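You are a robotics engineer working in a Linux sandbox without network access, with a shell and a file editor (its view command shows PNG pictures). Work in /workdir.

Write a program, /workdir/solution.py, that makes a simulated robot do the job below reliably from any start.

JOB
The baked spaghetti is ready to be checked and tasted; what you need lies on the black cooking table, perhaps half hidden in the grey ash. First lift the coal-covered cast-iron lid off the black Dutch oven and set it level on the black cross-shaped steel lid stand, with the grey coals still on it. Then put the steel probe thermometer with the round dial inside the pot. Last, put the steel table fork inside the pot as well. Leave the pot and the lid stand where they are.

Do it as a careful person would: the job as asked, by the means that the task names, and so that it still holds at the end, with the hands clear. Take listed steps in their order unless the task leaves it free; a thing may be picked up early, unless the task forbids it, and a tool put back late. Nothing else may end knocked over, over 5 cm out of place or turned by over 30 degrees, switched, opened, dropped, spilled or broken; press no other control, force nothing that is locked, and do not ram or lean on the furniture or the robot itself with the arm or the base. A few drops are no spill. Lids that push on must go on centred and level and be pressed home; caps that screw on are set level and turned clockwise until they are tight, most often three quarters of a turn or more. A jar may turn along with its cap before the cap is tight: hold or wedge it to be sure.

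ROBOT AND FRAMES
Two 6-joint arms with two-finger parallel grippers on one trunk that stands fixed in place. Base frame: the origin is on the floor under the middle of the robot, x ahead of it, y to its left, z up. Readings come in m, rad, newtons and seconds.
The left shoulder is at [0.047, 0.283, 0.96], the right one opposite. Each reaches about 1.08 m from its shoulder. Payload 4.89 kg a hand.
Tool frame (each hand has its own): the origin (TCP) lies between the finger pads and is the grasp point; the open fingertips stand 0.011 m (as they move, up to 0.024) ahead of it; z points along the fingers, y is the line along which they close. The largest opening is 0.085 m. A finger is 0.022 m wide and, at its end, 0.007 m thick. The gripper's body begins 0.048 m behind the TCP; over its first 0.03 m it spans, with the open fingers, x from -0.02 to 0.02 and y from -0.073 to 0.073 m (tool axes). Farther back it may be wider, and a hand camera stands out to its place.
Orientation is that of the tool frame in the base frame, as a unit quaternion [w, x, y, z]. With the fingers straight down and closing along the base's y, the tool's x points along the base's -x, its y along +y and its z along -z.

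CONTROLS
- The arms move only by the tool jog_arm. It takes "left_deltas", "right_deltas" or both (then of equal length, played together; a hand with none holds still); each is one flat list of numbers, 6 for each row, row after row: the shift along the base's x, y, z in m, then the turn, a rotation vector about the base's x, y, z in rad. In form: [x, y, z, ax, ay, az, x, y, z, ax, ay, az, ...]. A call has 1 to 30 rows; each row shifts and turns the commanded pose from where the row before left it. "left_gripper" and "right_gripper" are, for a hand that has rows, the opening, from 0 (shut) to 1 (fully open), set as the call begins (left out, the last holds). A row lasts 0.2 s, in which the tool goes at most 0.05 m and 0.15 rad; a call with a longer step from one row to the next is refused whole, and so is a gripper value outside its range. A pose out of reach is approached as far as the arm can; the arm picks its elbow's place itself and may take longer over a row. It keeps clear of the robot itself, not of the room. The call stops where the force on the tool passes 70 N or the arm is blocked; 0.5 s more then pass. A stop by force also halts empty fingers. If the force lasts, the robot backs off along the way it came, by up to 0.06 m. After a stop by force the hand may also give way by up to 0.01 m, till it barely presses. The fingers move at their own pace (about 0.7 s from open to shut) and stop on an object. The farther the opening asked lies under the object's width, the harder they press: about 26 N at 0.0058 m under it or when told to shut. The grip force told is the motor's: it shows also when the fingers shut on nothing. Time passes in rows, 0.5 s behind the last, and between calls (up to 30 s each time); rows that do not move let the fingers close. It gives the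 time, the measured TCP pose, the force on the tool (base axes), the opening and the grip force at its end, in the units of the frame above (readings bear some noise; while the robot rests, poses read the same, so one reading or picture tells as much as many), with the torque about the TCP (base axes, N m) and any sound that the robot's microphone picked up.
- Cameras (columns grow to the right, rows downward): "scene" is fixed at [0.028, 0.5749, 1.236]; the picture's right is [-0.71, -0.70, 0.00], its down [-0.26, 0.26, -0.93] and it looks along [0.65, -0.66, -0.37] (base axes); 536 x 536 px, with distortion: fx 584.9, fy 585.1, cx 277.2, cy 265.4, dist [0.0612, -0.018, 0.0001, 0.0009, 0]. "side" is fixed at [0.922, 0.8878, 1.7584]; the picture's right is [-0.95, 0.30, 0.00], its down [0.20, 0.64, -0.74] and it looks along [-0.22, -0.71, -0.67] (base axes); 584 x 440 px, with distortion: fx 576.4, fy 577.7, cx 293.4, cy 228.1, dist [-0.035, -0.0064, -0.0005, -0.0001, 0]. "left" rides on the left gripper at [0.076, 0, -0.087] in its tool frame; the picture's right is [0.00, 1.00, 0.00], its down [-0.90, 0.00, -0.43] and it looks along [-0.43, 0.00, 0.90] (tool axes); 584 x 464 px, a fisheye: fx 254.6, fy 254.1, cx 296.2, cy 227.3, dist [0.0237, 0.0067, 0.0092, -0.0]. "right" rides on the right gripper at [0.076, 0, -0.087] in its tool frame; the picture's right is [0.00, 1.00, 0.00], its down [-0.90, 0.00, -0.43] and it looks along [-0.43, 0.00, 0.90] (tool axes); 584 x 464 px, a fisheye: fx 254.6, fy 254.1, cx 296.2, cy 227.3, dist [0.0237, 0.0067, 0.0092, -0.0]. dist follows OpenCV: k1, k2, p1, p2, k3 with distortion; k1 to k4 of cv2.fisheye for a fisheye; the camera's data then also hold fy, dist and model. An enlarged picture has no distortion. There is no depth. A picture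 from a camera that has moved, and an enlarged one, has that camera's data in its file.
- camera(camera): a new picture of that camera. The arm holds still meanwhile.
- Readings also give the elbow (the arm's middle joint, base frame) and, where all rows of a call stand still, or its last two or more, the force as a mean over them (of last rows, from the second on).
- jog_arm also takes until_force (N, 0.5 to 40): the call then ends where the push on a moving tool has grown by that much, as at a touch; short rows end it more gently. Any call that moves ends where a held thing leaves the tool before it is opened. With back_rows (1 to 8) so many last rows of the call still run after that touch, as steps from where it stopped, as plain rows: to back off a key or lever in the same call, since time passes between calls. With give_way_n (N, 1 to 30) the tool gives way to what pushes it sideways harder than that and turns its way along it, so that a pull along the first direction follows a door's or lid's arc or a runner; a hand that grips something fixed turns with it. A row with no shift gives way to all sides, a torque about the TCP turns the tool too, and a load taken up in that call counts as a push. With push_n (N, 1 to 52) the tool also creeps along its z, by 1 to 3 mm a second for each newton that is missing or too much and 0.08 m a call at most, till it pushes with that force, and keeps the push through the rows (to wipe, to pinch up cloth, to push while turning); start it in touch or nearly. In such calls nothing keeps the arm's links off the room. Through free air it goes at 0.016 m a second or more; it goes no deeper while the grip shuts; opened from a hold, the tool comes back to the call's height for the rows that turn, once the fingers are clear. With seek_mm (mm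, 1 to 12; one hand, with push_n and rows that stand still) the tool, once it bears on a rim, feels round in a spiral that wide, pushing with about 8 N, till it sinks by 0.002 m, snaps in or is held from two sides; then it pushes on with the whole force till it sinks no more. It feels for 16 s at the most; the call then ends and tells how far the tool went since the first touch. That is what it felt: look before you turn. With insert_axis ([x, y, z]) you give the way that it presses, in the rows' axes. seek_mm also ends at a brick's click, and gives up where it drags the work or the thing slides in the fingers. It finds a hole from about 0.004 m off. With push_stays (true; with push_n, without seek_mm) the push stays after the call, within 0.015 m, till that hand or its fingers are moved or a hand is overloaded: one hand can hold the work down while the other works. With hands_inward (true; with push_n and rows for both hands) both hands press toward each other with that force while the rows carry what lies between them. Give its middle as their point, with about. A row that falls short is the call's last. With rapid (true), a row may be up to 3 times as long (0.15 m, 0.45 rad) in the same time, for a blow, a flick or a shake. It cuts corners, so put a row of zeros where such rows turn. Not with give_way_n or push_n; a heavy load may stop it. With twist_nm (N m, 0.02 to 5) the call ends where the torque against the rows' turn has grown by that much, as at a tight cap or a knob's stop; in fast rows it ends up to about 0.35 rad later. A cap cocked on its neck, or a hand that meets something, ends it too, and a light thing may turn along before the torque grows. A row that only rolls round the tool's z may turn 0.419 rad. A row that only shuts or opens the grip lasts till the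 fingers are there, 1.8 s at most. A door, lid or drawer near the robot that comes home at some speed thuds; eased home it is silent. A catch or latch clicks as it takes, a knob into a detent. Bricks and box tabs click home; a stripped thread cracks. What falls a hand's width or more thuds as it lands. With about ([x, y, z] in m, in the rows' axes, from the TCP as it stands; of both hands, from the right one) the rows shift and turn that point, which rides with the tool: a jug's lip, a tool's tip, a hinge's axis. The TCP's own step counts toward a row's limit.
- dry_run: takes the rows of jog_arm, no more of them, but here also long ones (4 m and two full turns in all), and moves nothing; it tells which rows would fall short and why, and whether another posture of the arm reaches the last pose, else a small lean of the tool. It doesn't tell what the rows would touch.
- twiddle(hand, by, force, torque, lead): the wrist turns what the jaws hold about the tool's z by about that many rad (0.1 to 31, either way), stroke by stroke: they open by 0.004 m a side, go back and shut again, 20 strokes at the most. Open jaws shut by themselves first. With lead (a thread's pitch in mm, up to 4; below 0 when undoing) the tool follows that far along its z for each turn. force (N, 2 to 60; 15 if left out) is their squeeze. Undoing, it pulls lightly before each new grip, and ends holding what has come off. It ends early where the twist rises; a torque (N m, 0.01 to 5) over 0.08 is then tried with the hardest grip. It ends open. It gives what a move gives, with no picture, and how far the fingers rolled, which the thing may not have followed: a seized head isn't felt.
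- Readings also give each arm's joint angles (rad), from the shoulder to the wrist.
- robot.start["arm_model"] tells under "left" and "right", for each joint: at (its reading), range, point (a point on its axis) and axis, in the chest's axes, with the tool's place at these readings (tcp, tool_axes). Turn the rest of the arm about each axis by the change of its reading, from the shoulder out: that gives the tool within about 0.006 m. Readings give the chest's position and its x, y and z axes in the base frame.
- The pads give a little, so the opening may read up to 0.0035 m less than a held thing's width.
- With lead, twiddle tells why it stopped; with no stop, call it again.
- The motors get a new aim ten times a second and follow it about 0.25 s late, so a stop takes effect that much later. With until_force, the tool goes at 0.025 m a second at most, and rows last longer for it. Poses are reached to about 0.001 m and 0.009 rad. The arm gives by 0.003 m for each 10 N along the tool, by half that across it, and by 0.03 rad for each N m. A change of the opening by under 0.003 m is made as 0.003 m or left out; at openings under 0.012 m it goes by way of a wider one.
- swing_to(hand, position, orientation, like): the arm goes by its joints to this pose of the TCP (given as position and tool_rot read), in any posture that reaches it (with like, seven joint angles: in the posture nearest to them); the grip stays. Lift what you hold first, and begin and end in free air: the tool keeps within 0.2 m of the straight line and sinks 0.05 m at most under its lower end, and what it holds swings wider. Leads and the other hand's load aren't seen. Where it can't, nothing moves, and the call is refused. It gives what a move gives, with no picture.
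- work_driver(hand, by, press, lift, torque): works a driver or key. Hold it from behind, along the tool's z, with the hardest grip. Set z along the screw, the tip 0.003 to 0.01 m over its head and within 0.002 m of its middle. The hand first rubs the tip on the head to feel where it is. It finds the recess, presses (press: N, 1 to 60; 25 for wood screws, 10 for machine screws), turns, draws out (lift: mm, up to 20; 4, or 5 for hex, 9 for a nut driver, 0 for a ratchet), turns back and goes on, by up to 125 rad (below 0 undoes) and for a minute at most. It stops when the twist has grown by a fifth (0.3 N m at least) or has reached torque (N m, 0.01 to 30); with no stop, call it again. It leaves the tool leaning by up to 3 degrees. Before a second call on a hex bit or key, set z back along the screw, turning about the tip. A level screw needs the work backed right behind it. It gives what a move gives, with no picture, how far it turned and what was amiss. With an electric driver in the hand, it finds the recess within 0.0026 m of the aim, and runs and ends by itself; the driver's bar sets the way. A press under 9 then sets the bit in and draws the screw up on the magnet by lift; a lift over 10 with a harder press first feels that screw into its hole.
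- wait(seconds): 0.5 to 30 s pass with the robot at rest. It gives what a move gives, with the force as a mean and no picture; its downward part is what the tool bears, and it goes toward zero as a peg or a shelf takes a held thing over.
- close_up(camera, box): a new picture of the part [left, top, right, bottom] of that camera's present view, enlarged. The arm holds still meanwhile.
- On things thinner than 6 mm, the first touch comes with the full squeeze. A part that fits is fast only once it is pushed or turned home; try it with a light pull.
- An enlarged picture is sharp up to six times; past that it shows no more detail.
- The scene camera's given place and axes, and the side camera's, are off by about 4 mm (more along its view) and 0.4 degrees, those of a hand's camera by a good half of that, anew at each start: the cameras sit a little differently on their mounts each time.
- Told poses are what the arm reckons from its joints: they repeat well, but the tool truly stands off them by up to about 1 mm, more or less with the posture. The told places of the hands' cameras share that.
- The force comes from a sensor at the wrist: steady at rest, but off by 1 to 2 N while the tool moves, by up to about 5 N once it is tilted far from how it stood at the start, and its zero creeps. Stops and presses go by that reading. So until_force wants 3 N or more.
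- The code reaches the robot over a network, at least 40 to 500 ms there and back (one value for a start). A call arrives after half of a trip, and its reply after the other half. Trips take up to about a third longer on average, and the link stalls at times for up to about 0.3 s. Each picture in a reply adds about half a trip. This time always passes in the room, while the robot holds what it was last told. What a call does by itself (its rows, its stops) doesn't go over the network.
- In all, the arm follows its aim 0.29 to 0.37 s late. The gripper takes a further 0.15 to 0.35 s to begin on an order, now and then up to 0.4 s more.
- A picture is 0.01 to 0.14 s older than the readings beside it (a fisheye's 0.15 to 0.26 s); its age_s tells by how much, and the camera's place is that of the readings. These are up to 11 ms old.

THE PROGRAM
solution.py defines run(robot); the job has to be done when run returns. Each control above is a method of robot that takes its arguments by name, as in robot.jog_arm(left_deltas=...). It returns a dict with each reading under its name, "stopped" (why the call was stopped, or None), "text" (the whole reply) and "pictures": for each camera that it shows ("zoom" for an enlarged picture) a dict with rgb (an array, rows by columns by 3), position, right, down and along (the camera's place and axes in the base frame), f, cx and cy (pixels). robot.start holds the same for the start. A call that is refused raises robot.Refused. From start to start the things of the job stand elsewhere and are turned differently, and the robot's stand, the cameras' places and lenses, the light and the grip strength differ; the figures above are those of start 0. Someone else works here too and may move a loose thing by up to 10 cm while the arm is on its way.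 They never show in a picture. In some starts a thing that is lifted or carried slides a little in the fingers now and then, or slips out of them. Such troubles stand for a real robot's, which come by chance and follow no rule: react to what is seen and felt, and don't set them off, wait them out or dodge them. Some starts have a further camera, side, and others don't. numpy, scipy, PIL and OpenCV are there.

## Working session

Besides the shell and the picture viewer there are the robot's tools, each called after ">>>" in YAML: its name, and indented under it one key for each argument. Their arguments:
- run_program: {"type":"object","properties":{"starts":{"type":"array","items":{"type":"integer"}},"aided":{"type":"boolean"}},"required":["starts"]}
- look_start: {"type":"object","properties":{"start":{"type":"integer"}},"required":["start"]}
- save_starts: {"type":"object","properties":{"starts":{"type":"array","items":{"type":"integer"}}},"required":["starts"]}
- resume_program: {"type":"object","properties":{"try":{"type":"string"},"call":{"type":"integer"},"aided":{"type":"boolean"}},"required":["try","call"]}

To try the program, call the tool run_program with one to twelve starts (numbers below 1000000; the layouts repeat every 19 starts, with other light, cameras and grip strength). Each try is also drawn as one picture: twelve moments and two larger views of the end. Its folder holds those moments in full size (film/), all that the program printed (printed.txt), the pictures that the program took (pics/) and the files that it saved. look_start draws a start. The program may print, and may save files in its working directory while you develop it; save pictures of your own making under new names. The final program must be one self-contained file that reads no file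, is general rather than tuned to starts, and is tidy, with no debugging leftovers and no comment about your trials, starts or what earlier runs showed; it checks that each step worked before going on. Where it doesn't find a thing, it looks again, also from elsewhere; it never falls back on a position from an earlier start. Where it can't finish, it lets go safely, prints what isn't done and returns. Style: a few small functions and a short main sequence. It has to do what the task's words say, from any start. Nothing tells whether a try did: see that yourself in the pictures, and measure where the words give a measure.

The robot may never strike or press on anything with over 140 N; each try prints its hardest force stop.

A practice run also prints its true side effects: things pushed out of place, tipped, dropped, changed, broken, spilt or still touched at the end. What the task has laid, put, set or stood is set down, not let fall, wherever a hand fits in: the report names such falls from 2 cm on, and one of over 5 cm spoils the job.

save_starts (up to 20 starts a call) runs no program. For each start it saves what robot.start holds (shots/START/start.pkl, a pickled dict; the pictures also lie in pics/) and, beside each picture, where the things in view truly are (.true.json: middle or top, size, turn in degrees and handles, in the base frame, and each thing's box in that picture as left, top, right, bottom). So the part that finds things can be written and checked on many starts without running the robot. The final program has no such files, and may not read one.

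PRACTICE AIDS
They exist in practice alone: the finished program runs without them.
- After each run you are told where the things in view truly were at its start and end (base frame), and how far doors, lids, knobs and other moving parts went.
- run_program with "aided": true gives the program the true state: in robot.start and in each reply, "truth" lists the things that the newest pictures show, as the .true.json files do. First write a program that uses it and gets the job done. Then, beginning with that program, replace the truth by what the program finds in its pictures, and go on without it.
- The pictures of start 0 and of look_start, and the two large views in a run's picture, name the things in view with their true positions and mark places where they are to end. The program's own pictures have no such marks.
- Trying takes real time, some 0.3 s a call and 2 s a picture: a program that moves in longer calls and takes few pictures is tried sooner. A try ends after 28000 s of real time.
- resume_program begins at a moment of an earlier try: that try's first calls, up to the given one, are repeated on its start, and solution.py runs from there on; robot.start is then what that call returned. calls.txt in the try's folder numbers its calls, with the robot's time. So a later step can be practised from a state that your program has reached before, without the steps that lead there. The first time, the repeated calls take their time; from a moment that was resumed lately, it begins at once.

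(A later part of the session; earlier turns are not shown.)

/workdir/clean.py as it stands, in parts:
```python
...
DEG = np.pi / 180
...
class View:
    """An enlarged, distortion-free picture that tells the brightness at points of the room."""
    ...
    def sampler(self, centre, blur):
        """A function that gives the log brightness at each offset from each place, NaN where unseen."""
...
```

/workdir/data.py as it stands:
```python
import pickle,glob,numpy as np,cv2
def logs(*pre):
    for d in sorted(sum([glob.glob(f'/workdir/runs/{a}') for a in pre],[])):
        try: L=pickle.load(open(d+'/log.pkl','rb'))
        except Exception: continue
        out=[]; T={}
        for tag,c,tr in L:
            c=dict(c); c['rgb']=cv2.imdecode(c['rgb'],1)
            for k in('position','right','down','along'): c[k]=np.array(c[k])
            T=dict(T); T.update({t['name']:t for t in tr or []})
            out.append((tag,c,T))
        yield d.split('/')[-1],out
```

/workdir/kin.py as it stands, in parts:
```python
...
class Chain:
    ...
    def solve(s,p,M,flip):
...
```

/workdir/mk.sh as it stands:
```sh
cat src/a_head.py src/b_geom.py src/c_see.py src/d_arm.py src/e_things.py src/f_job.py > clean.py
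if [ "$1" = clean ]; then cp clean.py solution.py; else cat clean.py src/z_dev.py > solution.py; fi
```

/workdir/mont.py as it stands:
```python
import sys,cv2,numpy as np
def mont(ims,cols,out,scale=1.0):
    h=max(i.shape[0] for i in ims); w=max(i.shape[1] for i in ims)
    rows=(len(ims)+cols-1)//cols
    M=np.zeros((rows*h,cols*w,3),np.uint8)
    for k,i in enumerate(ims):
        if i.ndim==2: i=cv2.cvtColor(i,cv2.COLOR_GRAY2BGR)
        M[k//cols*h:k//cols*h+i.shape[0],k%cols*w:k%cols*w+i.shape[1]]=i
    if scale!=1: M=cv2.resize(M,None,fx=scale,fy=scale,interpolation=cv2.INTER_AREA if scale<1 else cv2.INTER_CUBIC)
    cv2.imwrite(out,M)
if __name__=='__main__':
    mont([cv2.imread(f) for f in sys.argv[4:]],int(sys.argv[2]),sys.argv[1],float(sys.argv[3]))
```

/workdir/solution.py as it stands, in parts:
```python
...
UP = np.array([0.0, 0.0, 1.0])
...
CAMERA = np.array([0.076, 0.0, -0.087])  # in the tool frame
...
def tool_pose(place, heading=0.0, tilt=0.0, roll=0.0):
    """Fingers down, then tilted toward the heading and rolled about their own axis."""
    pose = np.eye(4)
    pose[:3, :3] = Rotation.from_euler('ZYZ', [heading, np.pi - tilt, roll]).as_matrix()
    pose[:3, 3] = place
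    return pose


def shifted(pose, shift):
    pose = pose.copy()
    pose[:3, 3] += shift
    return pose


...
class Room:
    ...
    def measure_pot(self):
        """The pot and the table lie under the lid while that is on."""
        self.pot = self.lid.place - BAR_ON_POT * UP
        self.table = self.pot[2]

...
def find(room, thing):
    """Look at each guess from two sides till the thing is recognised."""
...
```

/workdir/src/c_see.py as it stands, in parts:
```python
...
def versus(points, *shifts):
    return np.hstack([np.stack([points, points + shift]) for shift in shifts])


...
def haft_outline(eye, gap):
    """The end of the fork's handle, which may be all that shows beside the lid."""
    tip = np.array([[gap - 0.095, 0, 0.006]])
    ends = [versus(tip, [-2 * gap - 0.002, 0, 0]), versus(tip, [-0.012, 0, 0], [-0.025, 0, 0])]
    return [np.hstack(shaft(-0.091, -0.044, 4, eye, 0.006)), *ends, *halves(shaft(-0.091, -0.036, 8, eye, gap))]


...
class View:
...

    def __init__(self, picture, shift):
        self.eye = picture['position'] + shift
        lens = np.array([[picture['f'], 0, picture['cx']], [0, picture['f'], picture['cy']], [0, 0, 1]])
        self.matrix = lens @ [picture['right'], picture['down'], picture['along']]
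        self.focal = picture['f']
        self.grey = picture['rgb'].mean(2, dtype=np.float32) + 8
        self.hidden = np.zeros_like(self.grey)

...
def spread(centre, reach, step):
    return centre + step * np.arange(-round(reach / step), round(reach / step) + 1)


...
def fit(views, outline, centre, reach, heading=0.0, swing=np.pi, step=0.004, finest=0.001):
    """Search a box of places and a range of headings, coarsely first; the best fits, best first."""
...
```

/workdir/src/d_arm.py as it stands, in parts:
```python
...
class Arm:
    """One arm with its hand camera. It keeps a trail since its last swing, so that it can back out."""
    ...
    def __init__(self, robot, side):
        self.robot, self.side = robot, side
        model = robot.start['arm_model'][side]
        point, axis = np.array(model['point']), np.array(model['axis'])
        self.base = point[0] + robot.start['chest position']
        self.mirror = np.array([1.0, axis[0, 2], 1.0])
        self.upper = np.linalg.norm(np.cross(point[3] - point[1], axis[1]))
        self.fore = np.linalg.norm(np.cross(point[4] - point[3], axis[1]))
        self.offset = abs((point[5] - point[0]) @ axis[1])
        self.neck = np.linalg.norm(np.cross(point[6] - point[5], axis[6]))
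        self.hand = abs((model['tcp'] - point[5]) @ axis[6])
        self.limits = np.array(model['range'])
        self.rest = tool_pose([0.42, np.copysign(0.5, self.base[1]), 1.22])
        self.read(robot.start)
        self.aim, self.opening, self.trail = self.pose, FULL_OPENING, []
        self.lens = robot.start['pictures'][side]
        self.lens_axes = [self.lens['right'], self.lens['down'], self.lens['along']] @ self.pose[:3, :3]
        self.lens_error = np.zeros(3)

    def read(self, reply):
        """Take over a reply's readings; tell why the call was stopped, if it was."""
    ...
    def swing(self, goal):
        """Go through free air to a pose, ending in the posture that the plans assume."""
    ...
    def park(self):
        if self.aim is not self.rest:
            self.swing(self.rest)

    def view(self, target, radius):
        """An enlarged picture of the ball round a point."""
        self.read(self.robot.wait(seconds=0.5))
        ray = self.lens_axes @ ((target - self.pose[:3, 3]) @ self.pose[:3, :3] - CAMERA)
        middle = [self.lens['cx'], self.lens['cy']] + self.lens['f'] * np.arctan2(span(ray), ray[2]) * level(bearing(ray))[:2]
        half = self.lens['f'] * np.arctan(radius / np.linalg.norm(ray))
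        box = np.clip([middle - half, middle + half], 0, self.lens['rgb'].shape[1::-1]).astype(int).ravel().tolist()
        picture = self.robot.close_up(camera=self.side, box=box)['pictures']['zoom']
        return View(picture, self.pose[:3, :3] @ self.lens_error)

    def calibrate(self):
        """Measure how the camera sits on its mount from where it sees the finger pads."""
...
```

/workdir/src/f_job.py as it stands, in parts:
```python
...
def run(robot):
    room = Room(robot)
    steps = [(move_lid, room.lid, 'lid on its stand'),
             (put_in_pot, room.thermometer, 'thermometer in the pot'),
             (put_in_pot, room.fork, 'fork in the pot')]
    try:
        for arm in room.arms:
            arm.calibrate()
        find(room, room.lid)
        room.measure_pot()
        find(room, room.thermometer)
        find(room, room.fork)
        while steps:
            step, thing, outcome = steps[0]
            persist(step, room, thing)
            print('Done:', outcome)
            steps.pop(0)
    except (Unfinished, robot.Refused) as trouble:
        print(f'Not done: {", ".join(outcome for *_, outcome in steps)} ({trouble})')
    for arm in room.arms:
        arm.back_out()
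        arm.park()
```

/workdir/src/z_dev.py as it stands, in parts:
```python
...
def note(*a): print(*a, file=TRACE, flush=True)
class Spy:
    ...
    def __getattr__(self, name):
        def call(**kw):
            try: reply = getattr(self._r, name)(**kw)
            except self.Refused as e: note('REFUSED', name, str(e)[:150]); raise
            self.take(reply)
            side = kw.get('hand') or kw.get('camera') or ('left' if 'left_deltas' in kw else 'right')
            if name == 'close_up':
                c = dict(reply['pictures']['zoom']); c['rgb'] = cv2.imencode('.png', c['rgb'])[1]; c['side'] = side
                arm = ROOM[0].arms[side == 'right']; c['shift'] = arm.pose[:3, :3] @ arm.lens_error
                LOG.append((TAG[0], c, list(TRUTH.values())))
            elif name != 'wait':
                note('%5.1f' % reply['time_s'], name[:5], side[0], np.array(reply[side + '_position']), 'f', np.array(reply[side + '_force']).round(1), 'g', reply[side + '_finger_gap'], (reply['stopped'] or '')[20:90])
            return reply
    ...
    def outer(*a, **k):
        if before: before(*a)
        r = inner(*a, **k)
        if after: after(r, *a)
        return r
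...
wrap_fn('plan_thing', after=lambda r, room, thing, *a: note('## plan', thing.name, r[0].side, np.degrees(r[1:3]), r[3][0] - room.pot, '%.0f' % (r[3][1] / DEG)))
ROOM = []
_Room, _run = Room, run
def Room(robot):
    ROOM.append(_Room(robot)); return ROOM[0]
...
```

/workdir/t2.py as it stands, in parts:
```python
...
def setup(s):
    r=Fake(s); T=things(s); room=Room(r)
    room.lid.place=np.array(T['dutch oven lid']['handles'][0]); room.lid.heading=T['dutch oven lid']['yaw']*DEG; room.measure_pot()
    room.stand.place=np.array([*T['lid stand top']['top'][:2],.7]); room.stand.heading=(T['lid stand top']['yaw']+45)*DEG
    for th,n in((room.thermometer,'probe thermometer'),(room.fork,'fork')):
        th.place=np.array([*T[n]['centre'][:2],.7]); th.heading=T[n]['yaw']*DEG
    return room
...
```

```bash
cd /workdir && grep -v swing runs/024_start38/trace.txt | cut -c1-170 | head -50; echo; grep -v swing runs/024_start46/trace.txt | cut -c1-170 | head -130
```

```text
   fit 1 pads 0.92 [0.418 0.5   1.22 ] 0
   fit 1 pads 0.92 [ 0.42  -0.495  1.22 ] 0
   fit 1 ash 0.68 [ 0.784 -0.17   0.887] 0 | 0.64 [ 0.74  -0.102  0.927] 0 | 0.56 [0.724 0.19  0.859] 0
   fit 1 ash 0.93 [ 0.784 -0.178  0.871] 0 | 0.54 [0.668 0.142 0.819] 0 | 0.48 [ 0.72  -0.13   0.911] 0
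   fit 2 ash 0.96 [ 0.78  -0.178  0.883] 0
   fit 2 handle 0.74 [ 0.78  -0.181  0.881] 92 | 0.40 [ 0.772 -0.162  0.896] -67 | 0.25 [ 0.802 -0.195  0.871] -133
## found lid [ 0.78  -0.181  0.881] 92 ERR [-0.  -2.4 -6.2] 1.0
   fit 1 thermometer 0.62 [ 0.553 -0.066  0.694] -91 | 0.60 [0.554 0.16  0.694] -91 | 0.54 [0.578 0.207 0.694] 180
   fit 1 thermometer 0.92 [ 0.568 -0.068  0.694] -91 | 0.60 [ 0.709 -0.494  0.694] -175 | 0.55 [ 0.804 -0.494  0.694] -5
   fit 2 thermometer 0.89 [ 0.571 -0.07   0.694] -91 | 0.45 [ 0.548 -0.07   0.694] -85 | 0.42 [ 0.631 -0.093  0.694] -110
## found thermometer [ 0.571 -0.07   0.694] -91 ERR [ 1.   1.  -6.2] -0.5
   fit 1 fork 0.85 [0.611 0.206 0.694] 0 | 0.54 [ 0.55  -0.134  0.694] -93 | 0.54 [0.843 0.456 0.694] 181
   fit 1 fork 0.62 [0.551 0.106 0.694] 89 | 0.58 [0.553 0.153 0.694] 87 | 0.54 [ 0.768 -0.498  0.694] -179
   fit 2 fork 0.53 [0.608 0.206 0.694] 0 | 0.43 [0.553 0.099 0.694] 88 | 0.40 [0.499 0.207 0.694] -181
   fit 2 fork 0.62 [0.609 0.205 0.694] 0 | 0.50 [0.554 0.101 0.694] 89 | 0.39 [0.554 0.178 0.694] 89
   fit 2 fork 0.55 [ 0.77  -0.494  0.694] 179 | 0.51 [ 0.739 -0.495  0.694] 2 | 0.39 [ 0.708 -0.498  0.694] -3
   fit 1 fork 0.72 [0.61  0.203 0.694] -2 | 0.55 [0.757 0.399 0.694] -1 | 0.52 [0.544 0.205 0.694] 178
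   fit 1 fork 0.80 [0.61  0.206 0.694] 0 | 0.59 [ 0.554 -0.157  0.694] 87 | 0.56 [ 0.553 -0.107  0.694] 88
   fit 1 fork 0.55 [ 0.551 -0.043  0.694] 91 | 0.54 [ 0.77  -0.496  0.694] 179 | 0.49 [ 0.647 -0.498  0.694] -2
   fit 2 fork 0.54 [0.608 0.206 0.694] 0 | 0.40 [0.498 0.207 0.694] 179 | 0.39 [0.554 0.115 0.694] -91
   fit 2 fork 0.42 [ 0.551 -0.059  0.694] 93 | 0.34 [ 0.57  -0.138  0.694] -93 | 0.32 [ 0.657 -0.126  0.694] -21
   fit 2 fork 0.47 [0.846 0.456 0.694] -180 | 0.38 [0.788 0.457 0.694] 0 | 0.37 [0.756 0.395 0.694] -3
   fit 1 fork 0.54 [0.614 0.206 0.694] 0 | 0.52 [0.705 0.404 0.694] -180 | 0.52 [0.755 0.405 0.694] 3
   fit 1 fork 0.61 [ 0.61  -0.498  0.694] -179 | 0.55 [ 0.568 -0.495  0.694] 176 | 0.52 [ 0.731 -0.496  0.694] 2
   fit 2 fork 0.54 [ 0.646 -0.495  0.694] 1 | 0.51 [ 0.602 -0.496  0.694] 179 | 0.44 [ 0.55  -0.494  0.694] 176
   fit 2 fork 0.55 [0.608 0.206 0.694] 0 | 0.41 [0.552 0.116 0.694] -93 | 0.38 [0.552 0.301 0.694] 94
   fit 2 fork 0.44 [0.655 0.457 0.694] -180 | 0.41 [0.805 0.457 0.694] 0 | 0.38 [0.741 0.502 0.694] -94
cpu 10

   fit 1 pads 0.92 [0.421 0.498 1.223] 0
   fit 1 pads 0.91 [ 0.421 -0.499  1.218] 0
   fit 1 ash 0.57 [0.76  0.11  0.947] 0 | 0.55 [0.768 0.222 0.947] 0 | 0.55 [0.76  0.086 0.951] 0
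   fit 1 ash 0.93 [ 0.896 -0.438  0.875] 0 | 0.53 [0.816 0.066 0.807] 0 | 0.52 [ 0.756 -0.13   0.959] 0
   fit 2 ash 0.96 [ 0.892 -0.438  0.879] 0
   fit 2 handle 0.78 [ 0.888 -0.438  0.885] -10 | 0.32 [ 0.907 -0.449  0.89 ] 147 | 0.26 [ 0.901 -0.455  0.87 ] -98
## found lid [ 0.888 -0.438  0.885] -10 ERR [-0.1  1.6 -2. ] 0.1
   fit 1 thermometer 0.58 [0.701 0.061 0.698] -87 | 0.54 [ 0.701 -0.035  0.698] 87 | 0.50 [0.772 0.355 0.698] 179
   fit 1 thermometer 0.90 [ 0.721 -0.168  0.698] -89 | 0.61 [0.701 0.017 0.698] -87 | 0.57 [ 0.774 -0.586  0.698] -174
   fit 2 thermometer 0.72 [ 0.721 -0.172  0.698] -91 | 0.58 [ 0.701 -0.165  0.698] -87 | 0.44 [ 0.701 -0.246  0.698] 87
   fit 2 thermometer 0.44 [0.698 0.029 0.698] -84 | 0.43 [0.735 0.105 0.698] -178 | 0.43 [0.702 0.055 0.698] -88
   fit 2 thermometer 0.53 [ 0.789 -0.599  0.698] 175 | 0.50 [ 0.81  -0.602  0.698] 173 | 0.46 [ 0.851 -0.595  0.698] -19
   fit 1 thermometer 0.54 [0.7   0.305 0.698] -86 | 0.52 [0.699 0.188 0.698] 84 | 0.51 [0.7   0.07  0.698] -85
   fit 1 thermometer 0.78 [0.683 0.163 0.698] 87 | 0.72 [ 0.721 -0.173  0.698] -89 | 0.55 [0.843 0.352 0.698] 5
   fit 1 thermometer 0.87 [ 0.722 -0.168  0.698] -89 | 0.68 [ 0.7   -0.17   0.698] -85 | 0.64 [ 0.724 -0.147  0.698] 83
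   fit 2 thermometer 0.76 [ 0.721 -0.172  0.698] -91 | 0.58 [ 0.7   -0.166  0.698] -86 | 0.45 [ 0.701 -0.247  0.698] 87
## found thermometer [ 0.721 -0.172  0.698] -91 ERR [ 1. -1. -2.] -0.5
   fit 1 fork 0.58 [0.761 0.105 0.698] 0 | 0.53 [0.903 0.301 0.698] 1 | 0.51 [0.704 0.264 0.698] -88
   fit 1 fork 0.64 [ 0.798 -0.59   0.698] 0 | 0.53 [0.76  0.11  0.698] 2 | 0.51 [ 0.829 -0.584  0.698] 6
   fit 2 fork 0.65 [ 0.798 -0.596  0.698] 0 | 0.53 [ 0.847 -0.59   0.698] 6 | 0.52 [ 0.818 -0.594  0.698] 2
## found fork [ 0.798 -0.596  0.698] 0 ERR [  38. -701.   -2.] 0.0
   fit 1 stand 0.73 [ 0.93  -0.057  0.698] 7 | 0.55 [0.69  0.12  0.698] -1 | 0.49 [ 0.691 -0.083  0.698] -1
   fit 1 stand 0.74 [ 0.93  -0.057  0.698] 7 | 0.40 [ 0.764 -0.378  0.698] 45 | 0.39 [ 1.013 -0.33   0.698] 41
   fit 2 stand 0.64 [ 0.929 -0.055  0.698] 7 | 0.32 [ 0.866 -0.063  0.698] 6 | 0.23 [0.91  0.038 0.698] 15
## found lid stand [ 0.929 -0.055  0.698] 7 ERR [-1.  4. -2.] -0.1
## plan lid right [90. 90. 63. 15.]
 97.7 jog_a r [ 0.884 -0.46   0.958] f [0.7 1.3 0.7] g 0.0852 
   fit 1 handle 0.68 [ 0.887 -0.441  0.885] -11
   fit 3 handle 0.68 [ 0.888 -0.439  0.885] -10
## again lid [ 0.888 -0.439  0.885] -10 ERR [ 0.4  1.1 -2.5] 0.1
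102.9 jog_a r [ 0.889 -0.432  0.922] f [0.7 0.7 0.4] g 0.0852 
106.1 jog_a r [ 0.894 -0.407  0.902] f [2.2 1.8 3.9] g 0.0849 
110.6 jog_a r [ 0.896 -0.396  0.899] f [0.3 1.5 0.4] g 0.0852 
115.2 jog_a r [ 0.897 -0.394  0.955] f [  0.5   2.4 -36. ] g 0.0855 
120.1 jog_a r [ 0.906 -0.202  0.955] f [  0.5   2.  -35.7] g 0.0855 
124.9 jog_a r [ 0.915 -0.009  0.954] f [ -0.1   1.5 -36. ] g 0.0855 
128.8 jog_a r [ 0.914 -0.009  0.815] f [  0.1   2.3 -35.6] g 0.0855 
130.0 jog_a r [ 0.914 -0.009  0.815] f [  0.1   2.6 -35.8] g 0.0855 
133.3 jog_a r [ 0.914 -0.009  0.804] f [ -1.3   5.7 -15.7] g 0.0852 
134.7 jog_a r [ 0.914 -0.009  0.804] f [ -2.7   5.6 -11.7] g 0.0852 
136.2 jog_a r [ 0.914 -0.009  0.804] f [-4.6  5.5 -6.5] g 0.0852 
137.6 jog_a r [ 0.914 -0.009  0.803] f [-3.3  3.9 -2.9] g 0.0849 
139.1 jog_a r [ 0.914 -0.011  0.795] f [ 0.5  1.8 -0.2] g 0.0852 
143.5 jog_a r [ 0.914 -0.022  0.796] f [0.  1.7 0. ] g 0.0852 
146.8 jog_a r [ 0.916 -0.048  0.816] f [ 0.2  1.9 -0.1] g 0.0852 
149.0 jog_a r [ 0.919 -0.071  0.837] f [-0.2  1.5 -0.5] g 0.0852 
153.6 jog_a r [ 0.916 -0.071  1.046] f [ 0.2  0.9 -0.8] g 0.0852 
   fit 2 ash 0.96 [ 0.921 -0.051  0.774] 0
   fit 2 handle 0.80 [ 0.917 -0.051  0.781] 5 | 0.35 [ 0.939 -0.055  0.789] 165 | 0.26 [ 0.937 -0.041  0.768] -126
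## found lid [ 0.917 -0.051  0.781] 5 ERR [-0.8  1.  -4.1] 0.2
## plan thermometer right [-11. -90.] [0.04  0.    0.095] -91
166.7 jog_a r [ 0.721 -0.115  0.995] f [0.6 0.3 0.1] g 0.0504 
170.3 jog_a r [ 0.721 -0.115  0.836] f [0.4 0.  0.2] g 0.0501 
   fit 1 thermometer 0.91 [ 0.722 -0.172  0.698] -91
   fit 3 thermometer 0.83 [ 0.721 -0.172  0.698] -90
## again thermometer [ 0.721 -0.172  0.698] -90 ERR [ 1.  -1.  -2.5] 0.0
174.7 jog_a r [ 0.721 -0.115  0.785] f [ 0.2 -0.4  0.2] g 0.0504 
180.6 jog_a r [ 0.721 -0.115  0.755] f [0.1 0.  0.2] g 0.0504 
183.6 jog_a r [ 0.721 -0.115  0.755] f [0.1 0.  0.2] g 0.0096 
185.0 jog_a r [ 0.721 -0.115  0.761] f [ 0.1 -0.2 -0.8] g 0.0096 
186.5 jog_a r [ 0.711 -0.112  0.761] f [ 0.  -0.4 -0.4] g 0.0096 
192.3 jog_a r [ 0.711 -0.112  0.942] f [ 0.4 -0.3 -0.9] g 0.0096 
199.0 jog_a r [ 0.928 -0.381  0.942] f [-0.2  0.2 -0.5] g 0.0096 
200.8 jog_a r [ 0.928 -0.382  0.895] f [ 0.1 -0.4  0.2] g 0.0096 
203.9 jog_a r [ 0.929 -0.382  0.87 ] f [ 0.1 -0.3 -0.1] g 0.0096 
209.4 jog_a r [ 0.929 -0.383  0.85 ] f [ 0.7 -0.1  1.8] g 0.0096 ight hand): the force on the tool changed by as much as was asked; the
212.0 jog_a r [ 0.929 -0.383  0.849] f [ 0.  -0.2  0. ] g 0.0297 
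215.5 jog_a r [ 0.927 -0.381  1.032] f [ 0.2 -0.6 -0.7] g 0.0297 
218.3 jog_a r [ 0.927 -0.381  1.032] f [ 0.2 -0.4 -0.4] g 0.0 
221.4 jog_a r [ 0.927 -0.381  1.032] f [ 0.2 -0.5 -0.6] g 0.0852 
## plan fork right [12.  0.] [-0.028 -0.028  0.095] -45
227.3 jog_a r [ 0.713 -0.596  0.954] f [ 0.5 -0.2  0. ] g 0.0396 
230.9 jog_a r [ 0.714 -0.596  0.795] f [0.2 0.  0.2] g 0.0396 
   fit 1 haft 0.71 [ 0.797 -0.597  0.698] -1 | 0.60 [ 0.817 -0.592  0.698] 5
   fit 3 haft 0.64 [ 0.797 -0.597  0.698] -1
## again fork [ 0.797 -0.597  0.698] -1 ERR [  37.  -702.    -2.5] -1.1
235.1 jog_a r [ 0.713 -0.595  0.745] f [0.7 0.  0.4] g 0.0396 
239.1 jog_a r [ 0.713 -0.595  0.724] f [ 0.2 -0.5  1.1] g 0.0396 ight hand): the force on the tool changed by as much as was asked; the
240.3 jog_a r [ 0.713 -0.595  0.726] f [ 0.3 -0.4 -0.3] g 0.0396 
243.2 jog_a r [ 0.713 -0.595  0.726] f [ 0.2 -0.2 -0.3] g 0.0 
246.0 jog_a r [ 0.713 -0.595  0.726] f [ 0.4 -0.3 -0.3] g 0.03 
251.1 jog_a r [ 0.712 -0.595  0.979] f [ 0.  -0.4 -0.3] g 0.03 
   fit 2 fork 0.66 [ 0.797 -0.596  0.698] 0 | 0.55 [ 0.82  -0.593  0.698] 3 | 0.49 [ 0.854 -0.584  0.698] 9
   fit 2 haft 0.83 [ 0.797 -0.596  0.698] 0 | 0.75 [ 0.7   -0.592  0.698] 175 | 0.70 [ 0.83  -0.593  0.698] 3
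## found fork [ 0.797 -0.596  0.698] 0 ERR [  37.  -701.    -2.5] 0.0
## plan fork right [12.  0.] [-0.028 -0.028  0.095] -45
263.8 jog_a r [ 0.713 -0.596  0.954] f [ 0.4 -0.5 -0.1] g 0.0399 
267.5 jog_a r [ 0.713 -0.596  0.794] f [ 0.3 -0.1  0.1] g 0.0399 
   fit 1 haft 0.70 [ 0.797 -0.597  0.698] -1 | 0.48 [ 0.814 -0.586  0.698] 8
   fit 3 haft 0.67 [ 0.797 -0.599  0.698] -1
## again fork [ 0.797 -0.599  0.698] -1 ERR [  37.  -704.    -2.5] -1.1
271.7 jog_a r [ 0.712 -0.597  0.745] f [0.5 0.2 0.2] g 0.0399 
275.7 jog_a r [ 0.712 -0.597  0.724] f [ 0.4 -0.2  0.7] g 0.0399 ight hand): the force on the tool changed by as much as was asked; the
276.9 jog_a r [ 0.713 -0.597  0.726] f [ 0.3 -0.3  0.3] g 0.0399 
279.6 jog_a r [ 0.713 -0.597  0.726] f [ 0.4 -0.3  0.1] g 0.0 
282.4 jog_a r [ 0.713 -0.597  0.726] f [ 0.5 -0.5  0.2] g 0.03 
287.5 jog_a r [ 0.713 -0.597  0.98 ] f [-0.1  0.  -0.6] g 0.03 
   fit 2 fork 0.66 [ 0.798 -0.596  0.698] 0 | 0.49 [ 0.841 -0.605  0.698] -8 | 0.47 [ 0.89  -0.535  0.698] 71
   fit 2 haft 0.81 [ 0.798 -0.598  0.698] -1 | 0.74 [ 0.703 -0.592  0.698] 175 | 0.63 [ 0.838 -0.605  0.698] -7
## found fork [ 0.798 -0.596  0.698] 0 ERR [  38.  -701.    -2.5] 0.0
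## plan fork right [12.  0.] [-0.028 -0.028  0.095] -45
300.2 jog_a r [ 0.713 -0.597  0.955] f [ 0.9 -0.4  0.1] g 0.0399 
303.9 jog_a r [ 0.713 -0.596  0.794] f [ 0.1 -0.1  0.2] g 0.0399 
   fit 1 haft 0.72 [ 0.797 -0.597  0.698] -1 | 0.62 [ 0.818 -0.592  0.698] 5
   fit 3 haft 0.64 [ 0.797 -0.6    0.698] -3
## again fork [ 0.797 -0.6    0.698] -3 ERR [  37.  -705.    -2.5] -2.9
308.1 jog_a r [ 0.713 -0.595  0.745] f [ 0.3 -0.6  0.2] g 0.0399 
312.2 jog_a r [ 0.713 -0.595  0.724] f [ 0.5 -0.1  0.5] g 0.0399 ight hand): the force on the tool changed by as much as was asked; the
313.4 jog_a r [ 0.713 -0.596  0.726] f [-0.1 -0.7  0.2] g 0.0399 
316.3 jog_a r [ 0.713 -0.596  0.726] f [ 0.  -0.8  0. ] g 0.0 
319.1 jog_a r [ 0.713 -0.596  0.726] f [-0.2 -0.7  0.2] g 0.03 
324.2 jog_a r [ 0.713 -0.595  0.98 ] f [ 0.2 -0.1 -0.2] g 0.03 
   fit 2 fork 0.66 [ 0.798 -0.596  0.698] 0 | 0.50 [ 0.847 -0.591  0.698] 5 | 0.47 [ 0.877 -0.564  0.698] 22
   fit 2 haft 0.83 [ 0.798 -0.595  0.698] 1 | 0.73 [ 0.699 -0.592  0.698] 175 | 0.67 [ 0.847 -0.591  0.698] 5
## found fork [ 0.798 -0.596  0.698] 0 ERR [  38.  -701.    -2.5] 0.0
## plan fork right [12.  0.] [-0.028 -0.028  0.095] -45
337.1 jog_a r [ 0.714 -0.596  0.954] f [ 0.3 -0.6  0.1] g 0.0399 
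340.8 jog_a r [ 0.714 -0.596  0.794] f [ 0.2 -0.3  0. ] g 0.0399 
   fit 1 haft 0.70 [ 0.797 -0.596  0.698] 0 | 0.47 [ 0.816 -0.586  0.698] 8
   fit 3 haft 0.62 [ 0.797 -0.6    0.698] -2
## again fork [ 0.797 -0.6    0.698] -2 ERR [  37.  -704.5   -2.5] -2.3
345.0 jog_a r [ 0.713 -0.596  0.744] f [ 0.3 -0.4  0.2] g 0.0399 
349.1 jog_a r [ 0.713 -0.596  0.724] f [ 0.1 -0.1  1.5] g 0.0399 ight hand): the force on the tool changed by as much as was asked; the
350.3 jog_a r [ 0.713 -0.596  0.726] f [ 0.2 -0.5 -0.2] g 0.0399 
353.1 jog_a r [ 0.713 -0.596  0.726] f [ 0.1 -0.7  0. ] g 0.0 
356.0 jog_a r [ 0.713 -0.596  0.726] f [ 0.4 -0.8 -0.1] g 0.03 
361.0 jog_a r [ 0.713 -0.596  0.979] f [ 0.3  0.  -0.8] g 0.03 
   fit 2 fork 0.67 [ 0.798 -0.597  0.698] 0 | 0.53 [ 0.831 -0.595  0.698] 2 | 0.47 [ 0.877 -0.566  0.698] 21
   fit 2 haft 0.84 [ 0.798 -0.597  0.698] 0 | 0.77 [ 0.705 -0.592  0.698] 175 | 0.69 [ 0.835 -0.593  0.698] 3
## found fork [ 0.798 -0.597  0.698] 0 ERR [  38.  -701.5   -2.5] 0.0
```

```bash
cd /workdir && cat > see.py <<'E'
import os; os.environ['OMP_NUM_THREADS']=os.environ['OPENBLAS_NUM_THREADS']='1'
import clean
from clean import *
from data import logs
from mont import mont
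import time,sys,warnings; warnings.simplefilter('ignore')
np.set_printoptions(precision=3, suppress=True, linewidth=220); cv2.setNumThreads(1)
wrap=lambda a:(a+np.pi)%(2*np.pi)-np.pi
def told(T,name):
    if name=='lid': t=T['dutch oven lid']; return np.array(t['handles'][0]),t['yaw']*DEG
    if name=='stand': t=T['lid stand top']; return np.array([*t['top'][:2],0.7]),(t['yaw']+45)*DEG
    if name=='thermometer': t=T['probe thermometer']; h=t['yaw']*DEG; return np.array([*t['centre'][:2],0.7]),h
    if name=='fork': t=T['fork']; h=t['yaw']*DEG; return np.array([*t['centre'][:2],0.7]),h
def V(c): return View(c,c['shift'])
def parts_at(v,o,p,h,gap=0.0015):
    b=v.sampler(p,gap/2); spin=Rotation.from_euler('z',h).as_matrix()
    return np.array([np.nanmean(np.tanh(3*(b(p[None],P[0]@spin.T)-b(p[None],P[1]@spin.T)))) for P in o((v.eye-p)@spin,gap)])
def crop(c,o,p,h,size=0.26,gap=0.0015,px=440,label=''):
    v=V(c); q=(p-v.eye)@v.matrix.T; u,w=q[:2]/q[2]
    half=size/2*c['f']/q[2]; sc=px/2/half
    M=np.array([[sc,0,px/2-u*sc],[0,sc,px/2-w*sc]]); im=cv2.warpAffine(np.ascontiguousarray(c['rgb'][...,::-1]),M,(px,px),flags=cv2.INTER_CUBIC)
    if o:
      spin=Rotation.from_euler('z',h).as_matrix(); P=np.hstack(o((v.eye-p)@spin,gap))@spin.T+p
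      for Q,col in zip(P,((0,200,0),(0,0,255))):
        q=(Q-v.eye)@v.matrix.T; q=q[:,:2]/q[:,2:]@M[:,:2]+M[:,2]
        for x in q: cv2.circle(im,tuple(x.round().astype(int)),1,col,-1)
    cv2.putText(im,label,(5,20),0,0.6,(0,255,255),2)
    return im
def pic(c,label=''):
    im=np.ascontiguousarray(c['rgb'][...,::-1]); cv2.putText(im,label,(5,25),0,0.8,(0,255,255),2); return im
E
python3 - <<'E'
from see import *
ims=[]
for n,L in logs('024_start38'):
    C=[(c,T) for tag,c,T in L if tag=='find fork'][:2]
    for c,T in C: ims.append(crop(c,fork_outline,*told(T,'fork'),px=600))
    C=[(c,T) for tag,c,T in L if tag=='find lid'][2:4]
    for c,T in C: ims.append(crop(c,handle_outline,*told(T,'lid'),0.2,px=600))
for n,L in logs('024_start46'):
    C=[(c,T) for tag,c,T in L if tag=='find fork'][:2]
    for c,T in C: ims.append(crop(c,fork_outline,np.array([.798,-.596,.698]),0.,px=600))
mont(ims,3,'v/a.png')
E
```

```text
(no output)
```

View /workdir/v/a.png

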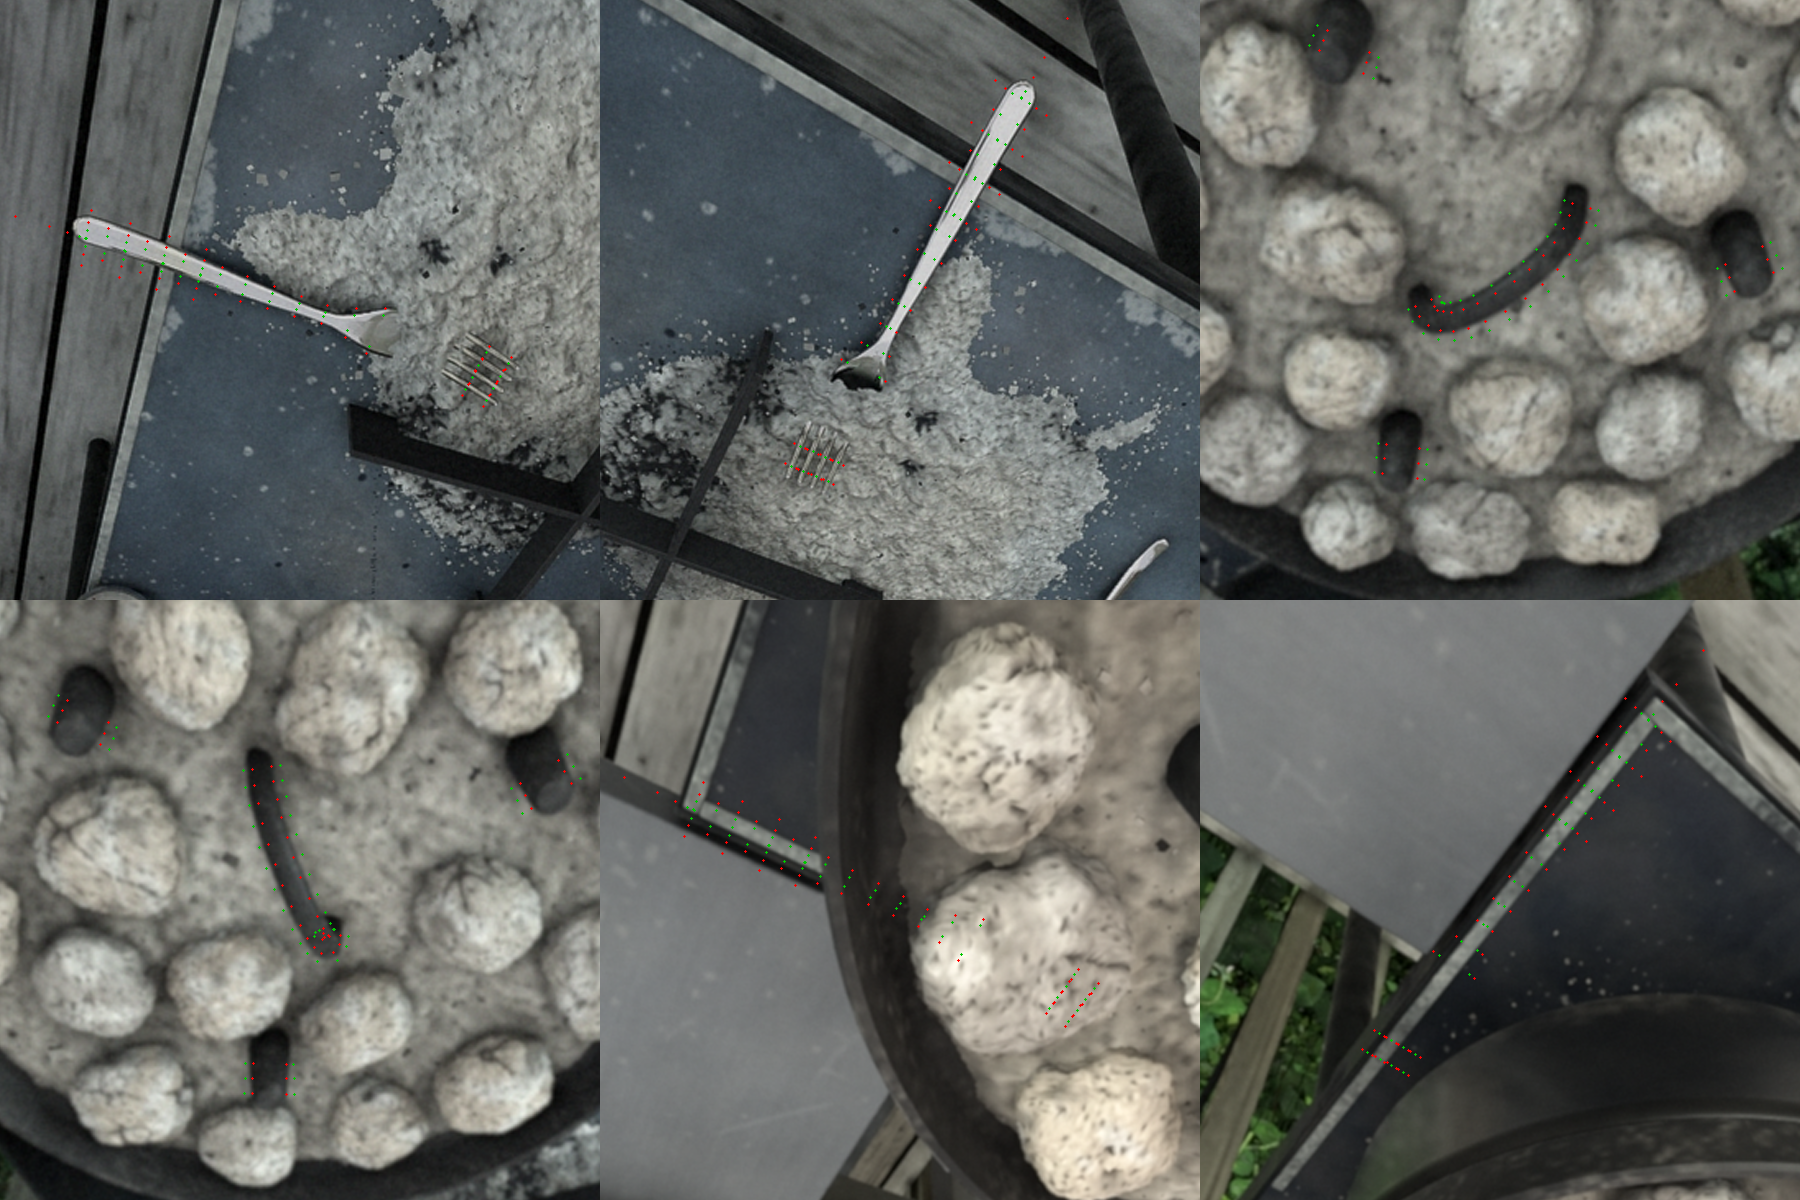

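```bash
cd /workdir && python3 - <<'E'
import re
def sub(f,a,b):
    s=open(f).read(); assert s.count(a)==1,(f,a,s.count(a)); open(f,'w').write(s.replace(a,b))
sub('src/c_see.py','''    def __init__(self, picture, shift):
        self.eye = picture['position'] + shift
        lens = np.array([[picture['f'], 0, picture['cx']], [0, picture['f'], picture['cy']], [0, 0, 1]])
        self.matrix = lens @ [picture['right'], picture['down'], picture['along']]
''','''    def __init__(self, picture, shift, turn):
        """The shift and the turn correct the camera's told place and axes."""
        self.eye = picture['position'] + shift
        lens = np.array([[picture['f'], 0, picture['cx']], [0, picture['f'], picture['cy']], [0, 0, 1]])
        self.matrix = lens @ Rotation.from_rotvec(turn).apply([picture['right'], picture['down'], picture['along']])
''')
sub('src/d_arm.py','''        self.lens_error = np.zeros(3)
''','''        self.lens_shift, self.lens_turn = np.zeros(3), np.zeros(3)
''')
s=open('src/d_arm.py').read(); i=s.index("        return View(picture, self.pose")
open('src/d_arm.py','w').write(s[:i]+'''        return View(picture, self.pose[:3, :3] @ self.lens_shift, self.pose[:3, :3] @ self.lens_turn)

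    def calibrate_place(self):
        """Correct the camera's place on its mount by where it sees the finger pads."""
        self.park()
        tcp = self.pose[:3, 3]
        pads = fit([self.view(tcp, 0.07)], pads_outline, tcp, [0.009] * 3, swing=0, step=0.001, finest=0.00025)[0]
        if pads.score > 0.6:
            self.lens_shift += (tcp - pads.place) @ self.pose[:3, :3]

    def calibrate_aim(self):
        """Correct the camera's aim by how the ground seems to shift when the hand spins about the camera."""
        mount = CAMERA + self.lens_shift
        eye, angles = self.rest[:3] @ [*mount, 1], spread(0, 0.2, 0.0015)
        maps, axes = [], []
        for roll in (-60 * DEG, 60 * DEG):
            pose = tool_pose(eye, roll=roll)
            self.swing(shifted(pose, -pose[:3, :3] @ mount))
            brightness = self.view(eye - UP, 0.33).sampler(eye - UP, 0.0015)
            maps.append(np.nan_to_num(brightness(eye - UP + np.outer(angles, [1, 0, 0]), np.outer(angles, [0, 1, 0]))))
            axes.append(self.pose[:2, :2])
        window = cv2.createHanningWindow(maps[0].shape, cv2.CV_32F)
        shift, _ = cv2.phaseCorrelate(*(ground - ground.mean() for ground in maps), window)
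        turn = np.cross(UP, [*np.linalg.solve(axes[0] - axes[1], shift) * 0.0015, 0])
        if np.linalg.norm(turn) < 1.5 * DEG:
            self.lens_turn += turn


''')
sub('src/f_job.py','''            arm.calibrate()
''','''            arm.calibrate_place()
            arm.calibrate_aim()
            arm.calibrate_place()
''')
sub('src/c_see.py','''    ends = [versus(tip, [-2 * gap - 0.002, 0, 0]), versus(tip, [-0.012, 0, 0], [-0.025, 0, 0])]
''','''    ends = [versus(tip, [-2 * gap - 0.002, 0, 0]), versus(tip, [-0.012, 0, 0], [-0.025, 0, 0])]
    ends += [versus(tip, [0, side * 0.011, 0], [0, side * 0.02, 0]) for side in (1, -1)]
''')
sub('src/z_dev.py',"c['shift'] = arm.pose[:3, :3] @ arm.lens_error","c['shift'] = arm.pose[:3, :3] @ arm.lens_shift; c['turn'] = arm.pose[:3, :3] @ arm.lens_turn; c['pose'] = arm.pose")
sub('src/z_dev.py',"ROOM = []\n","""_aim = Arm.calibrate_aim
def calibrate_aim(self): _aim(self); note('## aim', self.side, np.degrees(self.lens_turn), self.lens_shift * 1000)
Arm.calibrate_aim = calibrate_aim
ROOM = []
""")
sub('see.py',"View(c,c['shift'])","View(c,c['shift'],c.get('turn',np.zeros(3)))")
E
sh mk.sh
cat >> solution.py <<'E'
def _run(robot):
    room = Room(robot)
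    for arm in room.arms:
        arm.calibrate_place(); arm.calibrate_aim(); arm.calibrate_place()
    find(room, room.lid); room.measure_pot()
    for thing in (room.thermometer, room.fork, room.stand):
        thing.sure = 0.7 if thing is room.fork else thing.sure
        try: find(room, thing)
        except Unfinished as e: print(e)
E
```

```text
(no output)
```

>>> run_program:
  starts: [38,46,48,42]
  aided: true

```text
start 38: the program ran to its end; ended at 204 s after 146 calls; force stops 1, the hardest at 92 N; side effects: none; picture: runs/025_start38/film.png
truly, at the start (base frame, m): dutch oven lid middle [0.78, -0.179, 0.863], turned 91.0 degrees; lid stand top top [0.77, 0.16, 0.737], turned -135.0 degrees; probe thermometer middle [0.57, -0.071, 0.714], turned -90.0 degrees; dutch oven middle [0.782, -0.18, 0.777], turned 91.0 degrees; fork middle [0.61, 0.205, 0.71], turned 0.0 degrees; ashed coal middle [0.65, -0.204, 0.857], turned -106.0 degrees; ashed coal middle [0.657, -0.152, 0.857], turned 153.0 degrees; ashed coal middle [0.696, -0.214, 0.861], turned -76.0 degrees; ashed coal middle [0.689, -0.27, 0.857], turned 163.0 degrees; wire bail middle [0.687, -0.18, 0.835], turned to -0.0 degrees (shut 0.0, open 90.0); ashed coal middle [0.688, -0.094, 0.86], turned -92.0 degrees; ashed coal middle [0.726, -0.136, 0.861], turned -54.0 degrees; ashed coal middle [0.746, -0.225, 0.858], turned 38.0 degrees; ashed coal middle [0.738, -0.301, 0.86], turned -164.0 degrees; ashed coal middle [0.739, -0.058, 0.862], turned -12.0 degrees; ashed coal middle [0.789, -0.256, 0.86], turned -74.0 degrees
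truly, at the end (base frame, m): dutch oven lid middle [0.78, -0.179, 0.863], turned 91.0 degrees; lid stand top top [0.77, 0.16, 0.737], turned -135.0 degrees; probe thermometer middle [0.57, -0.071, 0.714], turned -90.0 degrees; dutch oven middle [0.782, -0.18, 0.777], turned 91.0 degrees; fork middle [0.61, 0.205, 0.71], turned 0.0 degrees; ashed coal middle [0.739, -0.058, 0.862], turned -12.0 degrees; ashed coal middle [0.794, -0.052, 0.856], turned -150.0 degrees; ashed coal middle [0.688, -0.094, 0.86], turned -92.0 degrees; lid stand middle [0.77, 0.16, 0.719], turned -90.0 degrees; ashed coal middle [0.847, -0.065, 0.858], turned 66.0 degrees; ashed coal middle [0.782, -0.108, 0.861], turned -165.0 degrees; ashed coal middle [0.726, -0.136, 0.861], turned -54.0 degrees; ashed coal middle [0.657, -0.152, 0.857], turned 153.0 degrees; ashed coal middle [0.883, -0.108, 0.86], turned 166.0 degrees; ashed coal middle [0.822, -0.141, 0.858], turned 179.0 degrees; wire bail middle [0.687, -0.18, 0.835], turned to -0.0 degrees (shut 0.0, open 90.0)
truly, parts that move: wire bail turns from 0 (shut) to 90 (open) degrees: -0 at the start, -0 to -0 on the way, -0 at the end; thermometer needle turns from -83 (shut) to 186 (open) degrees: -0.6 at the start, -0.6 to -0.6 on the way, -0.6 at the end
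the fork was not found

start 46: the program ran to its end; ended at 177 s after 130 calls; force stops 0; side effects: none; picture: runs/025_start46/film.png
truly, at the start (base frame, m): dutch oven lid middle [0.888, -0.44, 0.863], turned -10.0 degrees; lid stand top top [0.93, -0.059, 0.737], turned -38.0 degrees; probe thermometer middle [0.72, -0.171, 0.714], turned -90.0 degrees; dutch oven middle [0.887, -0.441, 0.777], turned -10.0 degrees; fork middle [0.76, 0.105, 0.71], turned 0.0 degrees; ashed coal middle [0.761, -0.483, 0.862], turned 82.0 degrees; ashed coal middle [0.76, -0.432, 0.857], turned 18.0 degrees; ashed coal middle [0.777, -0.375, 0.86], turned 95.0 degrees; ashed coal middle [0.795, -0.524, 0.856], turned -30.0 degrees; ashed coal middle [0.811, -0.433, 0.86], turned -175.0 degrees
truly, at the end (base frame, m): dutch oven lid middle [0.888, -0.44, 0.863], turned -10.0 degrees; lid stand top top [0.93, -0.059, 0.737], turned -38.0 degrees; probe thermometer middle [0.72, -0.171, 0.714], turned -90.0 degrees; dutch oven middle [0.887, -0.441, 0.777], turned -10.0 degrees; fork middle [0.76, 0.105, 0.71], turned 0.0 degrees; ashed coal middle [0.889, -0.307, 0.857], turned 153.0 degrees; ashed coal middle [0.939, -0.324, 0.857], turned 52.0 degrees; lid stand middle [0.93, -0.059, 0.719], turned 7.0 degrees; ashed coal middle [0.87, -0.35, 0.861], turned -177.0 degrees; ashed coal middle [0.817, -0.332, 0.857], turned 61.0 degrees; wire bail middle [0.905, -0.347, 0.835], turned to -0.0 degrees (shut 0.0, open 90.0); ashed coal middle [0.99, -0.365, 0.86], turned 167.0 degrees; ashed coal middle [0.941, -0.395, 0.861], turned -155.0 degrees; ashed coal middle [0.85, -0.397, 0.858], turned -63.0 degrees; ashed coal middle [0.777, -0.375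, 0.86], turned 95.0 degrees; ashed coal middle [1.015, -0.422, 0.862], turned -113.0 degrees
truly, parts that move: wire bail turns from 0 (shut) to 90 (open) degrees: -0 at the start, -0 to -0 on the way, -0 at the end; thermometer needle turns from -83 (shut) to 186 (open) degrees: -0.6 at the start, -0.6 to -0.6 on the way, -0.6 at the end
the fork was not found

start 48: the program ran to its end; ended at 188 s after 129 calls; force stops 0; side effects: none; picture: runs/025_start48/film.png
truly, at the start (base frame, m): dutch oven lid middle [0.939, -0.088, 0.868], turned -90.0 degrees; lid stand top top [0.92, 0.26, 0.737], turned -135.0 degrees; probe thermometer middle [0.72, 0.029, 0.714], turned -90.0 degrees; dutch oven middle [0.937, -0.087, 0.777], turned -90.0 degrees; fork middle [0.76, 0.305, 0.71], turned 0.0 degrees
truly, at the end (base frame, m): dutch oven lid middle [0.939, -0.088, 0.868], turned -90.0 degrees; lid stand top top [0.92, 0.26, 0.737], turned -135.0 degrees; probe thermometer middle [0.72, 0.029, 0.714], turned -90.0 degrees; dutch oven middle [0.937, -0.087, 0.777], turned -90.0 degrees; fork middle [0.76, 0.305, 0.71], turned 0.0 degrees; ashed coal middle [0.874, 0.03, 0.865], turned 2.0 degrees; ashed coal middle [0.925, 0.04, 0.861], turned -62.0 degrees; ashed coal middle [0.983, 0.033, 0.866], turned 15.0 degrees; ashed coal middle [0.84, -0.01, 0.858], turned -110.0 degrees; lid stand middle [0.92, 0.26, 0.719], turned -90.0 degrees; ashed coal middle [0.932, -0.011, 0.865], turned 105.0 degrees; ashed coal middle [1.031, 0.0, 0.864], turned -19.0 degrees; ashed coal middle [0.88, -0.058, 0.863], turned 155.0 degrees; ashed coal middle [0.974, -0.043, 0.864], turned -144.0 degrees; ashed coal middle [0.807, -0.058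, 0.859], turned 61.0 degrees; ashed coal middle [1.025, -0.055, 0.869], turned 103.0 degrees
truly, parts that move: thermometer needle turns from -83 (shut) to 186 (open) degrees: -0.6 at the start, -0.6 to -0.6 on the way, -0.6 at the end
the fork was not found

start 42: the program ran to its end; ended at 283 s after 185 calls; force stops 0; side effects: none; picture: runs/025_start42/film.png
truly, at the start (base frame, m): dutch oven lid middle [0.886, -0.323, 0.865], turned 93.0 degrees; lid stand top top [0.87, 0.16, 0.737], turned -135.0 degrees; probe thermometer middle [0.67, -0.071, 0.714], turned -90.0 degrees; dutch oven middle [0.887, -0.324, 0.777], turned 93.0 degrees; fork middle [0.71, 0.205, 0.71], turned 0.0 degrees; ashed coal middle [0.762, -0.301, 0.858], turned 157.0 degrees; ashed coal middle [0.755, -0.353, 0.858], turned -104.0 degrees; ashed coal middle [0.792, -0.241, 0.861], turned -90.0 degrees; ashed coal middle [0.804, -0.361, 0.862], turned -72.0 degrees; wire bail middle [0.792, -0.327, 0.835], turned to -0.0 degrees (shut 0.0, open 90.0); ashed coal middle [0.831, -0.282, 0.863], turned -53.0 degrees; ashed coal middle [0.841, -0.204, 0.863], turned -10.0 degrees
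truly, at the end (base frame, m): dutch oven lid middle [0.886, -0.323, 0.865], turned 93.0 degrees; lid stand top top [0.87, 0.16, 0.737], turned -135.0 degrees; probe thermometer middle [0.67, -0.071, 0.714], turned -90.0 degrees; dutch oven middle [0.887, -0.324, 0.777], turned 93.0 degrees; fork middle [0.71, 0.205, 0.71], turned 0.0 degrees; lid stand middle [0.87, 0.16, 0.719], turned -90.0 degrees; ashed coal middle [0.841, -0.204, 0.863], turned -10.0 degrees; ashed coal middle [0.895, -0.196, 0.858], turned -148.0 degrees; ashed coal middle [0.95, -0.207, 0.861], turned 68.0 degrees; teaspoon middle [0.83, 0.4, 0.707], turned 0.0 degrees; ashed coal middle [0.792, -0.241, 0.861], turned -90.0 degrees; ashed coal middle [0.886, -0.252, 0.863], turned -163.0 degrees; ashed coal middle [0.831, -0.282, 0.863], turned -53.0 degrees; ashed coal middle [0.986, -0.249, 0.863], turned 168.0 degrees; ashed coal middle [0.926, -0.284, 0.86], turned -179.0 degrees; ashed coal middle [0.762, -0.301, 0.858], turned 157.0 degrees
truly, parts that move: wire bail turns from 0 (shut) to 90 (open) degrees: -0 at the start, -0 to -0 on the way, -0 at the end; thermometer needle turns from -83 (shut) to 186 (open) degrees: -0.6 at the start, -0.6 to -0.6 on the way, -0.6 at the end
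the thermometer was not found
the fork was not found
```

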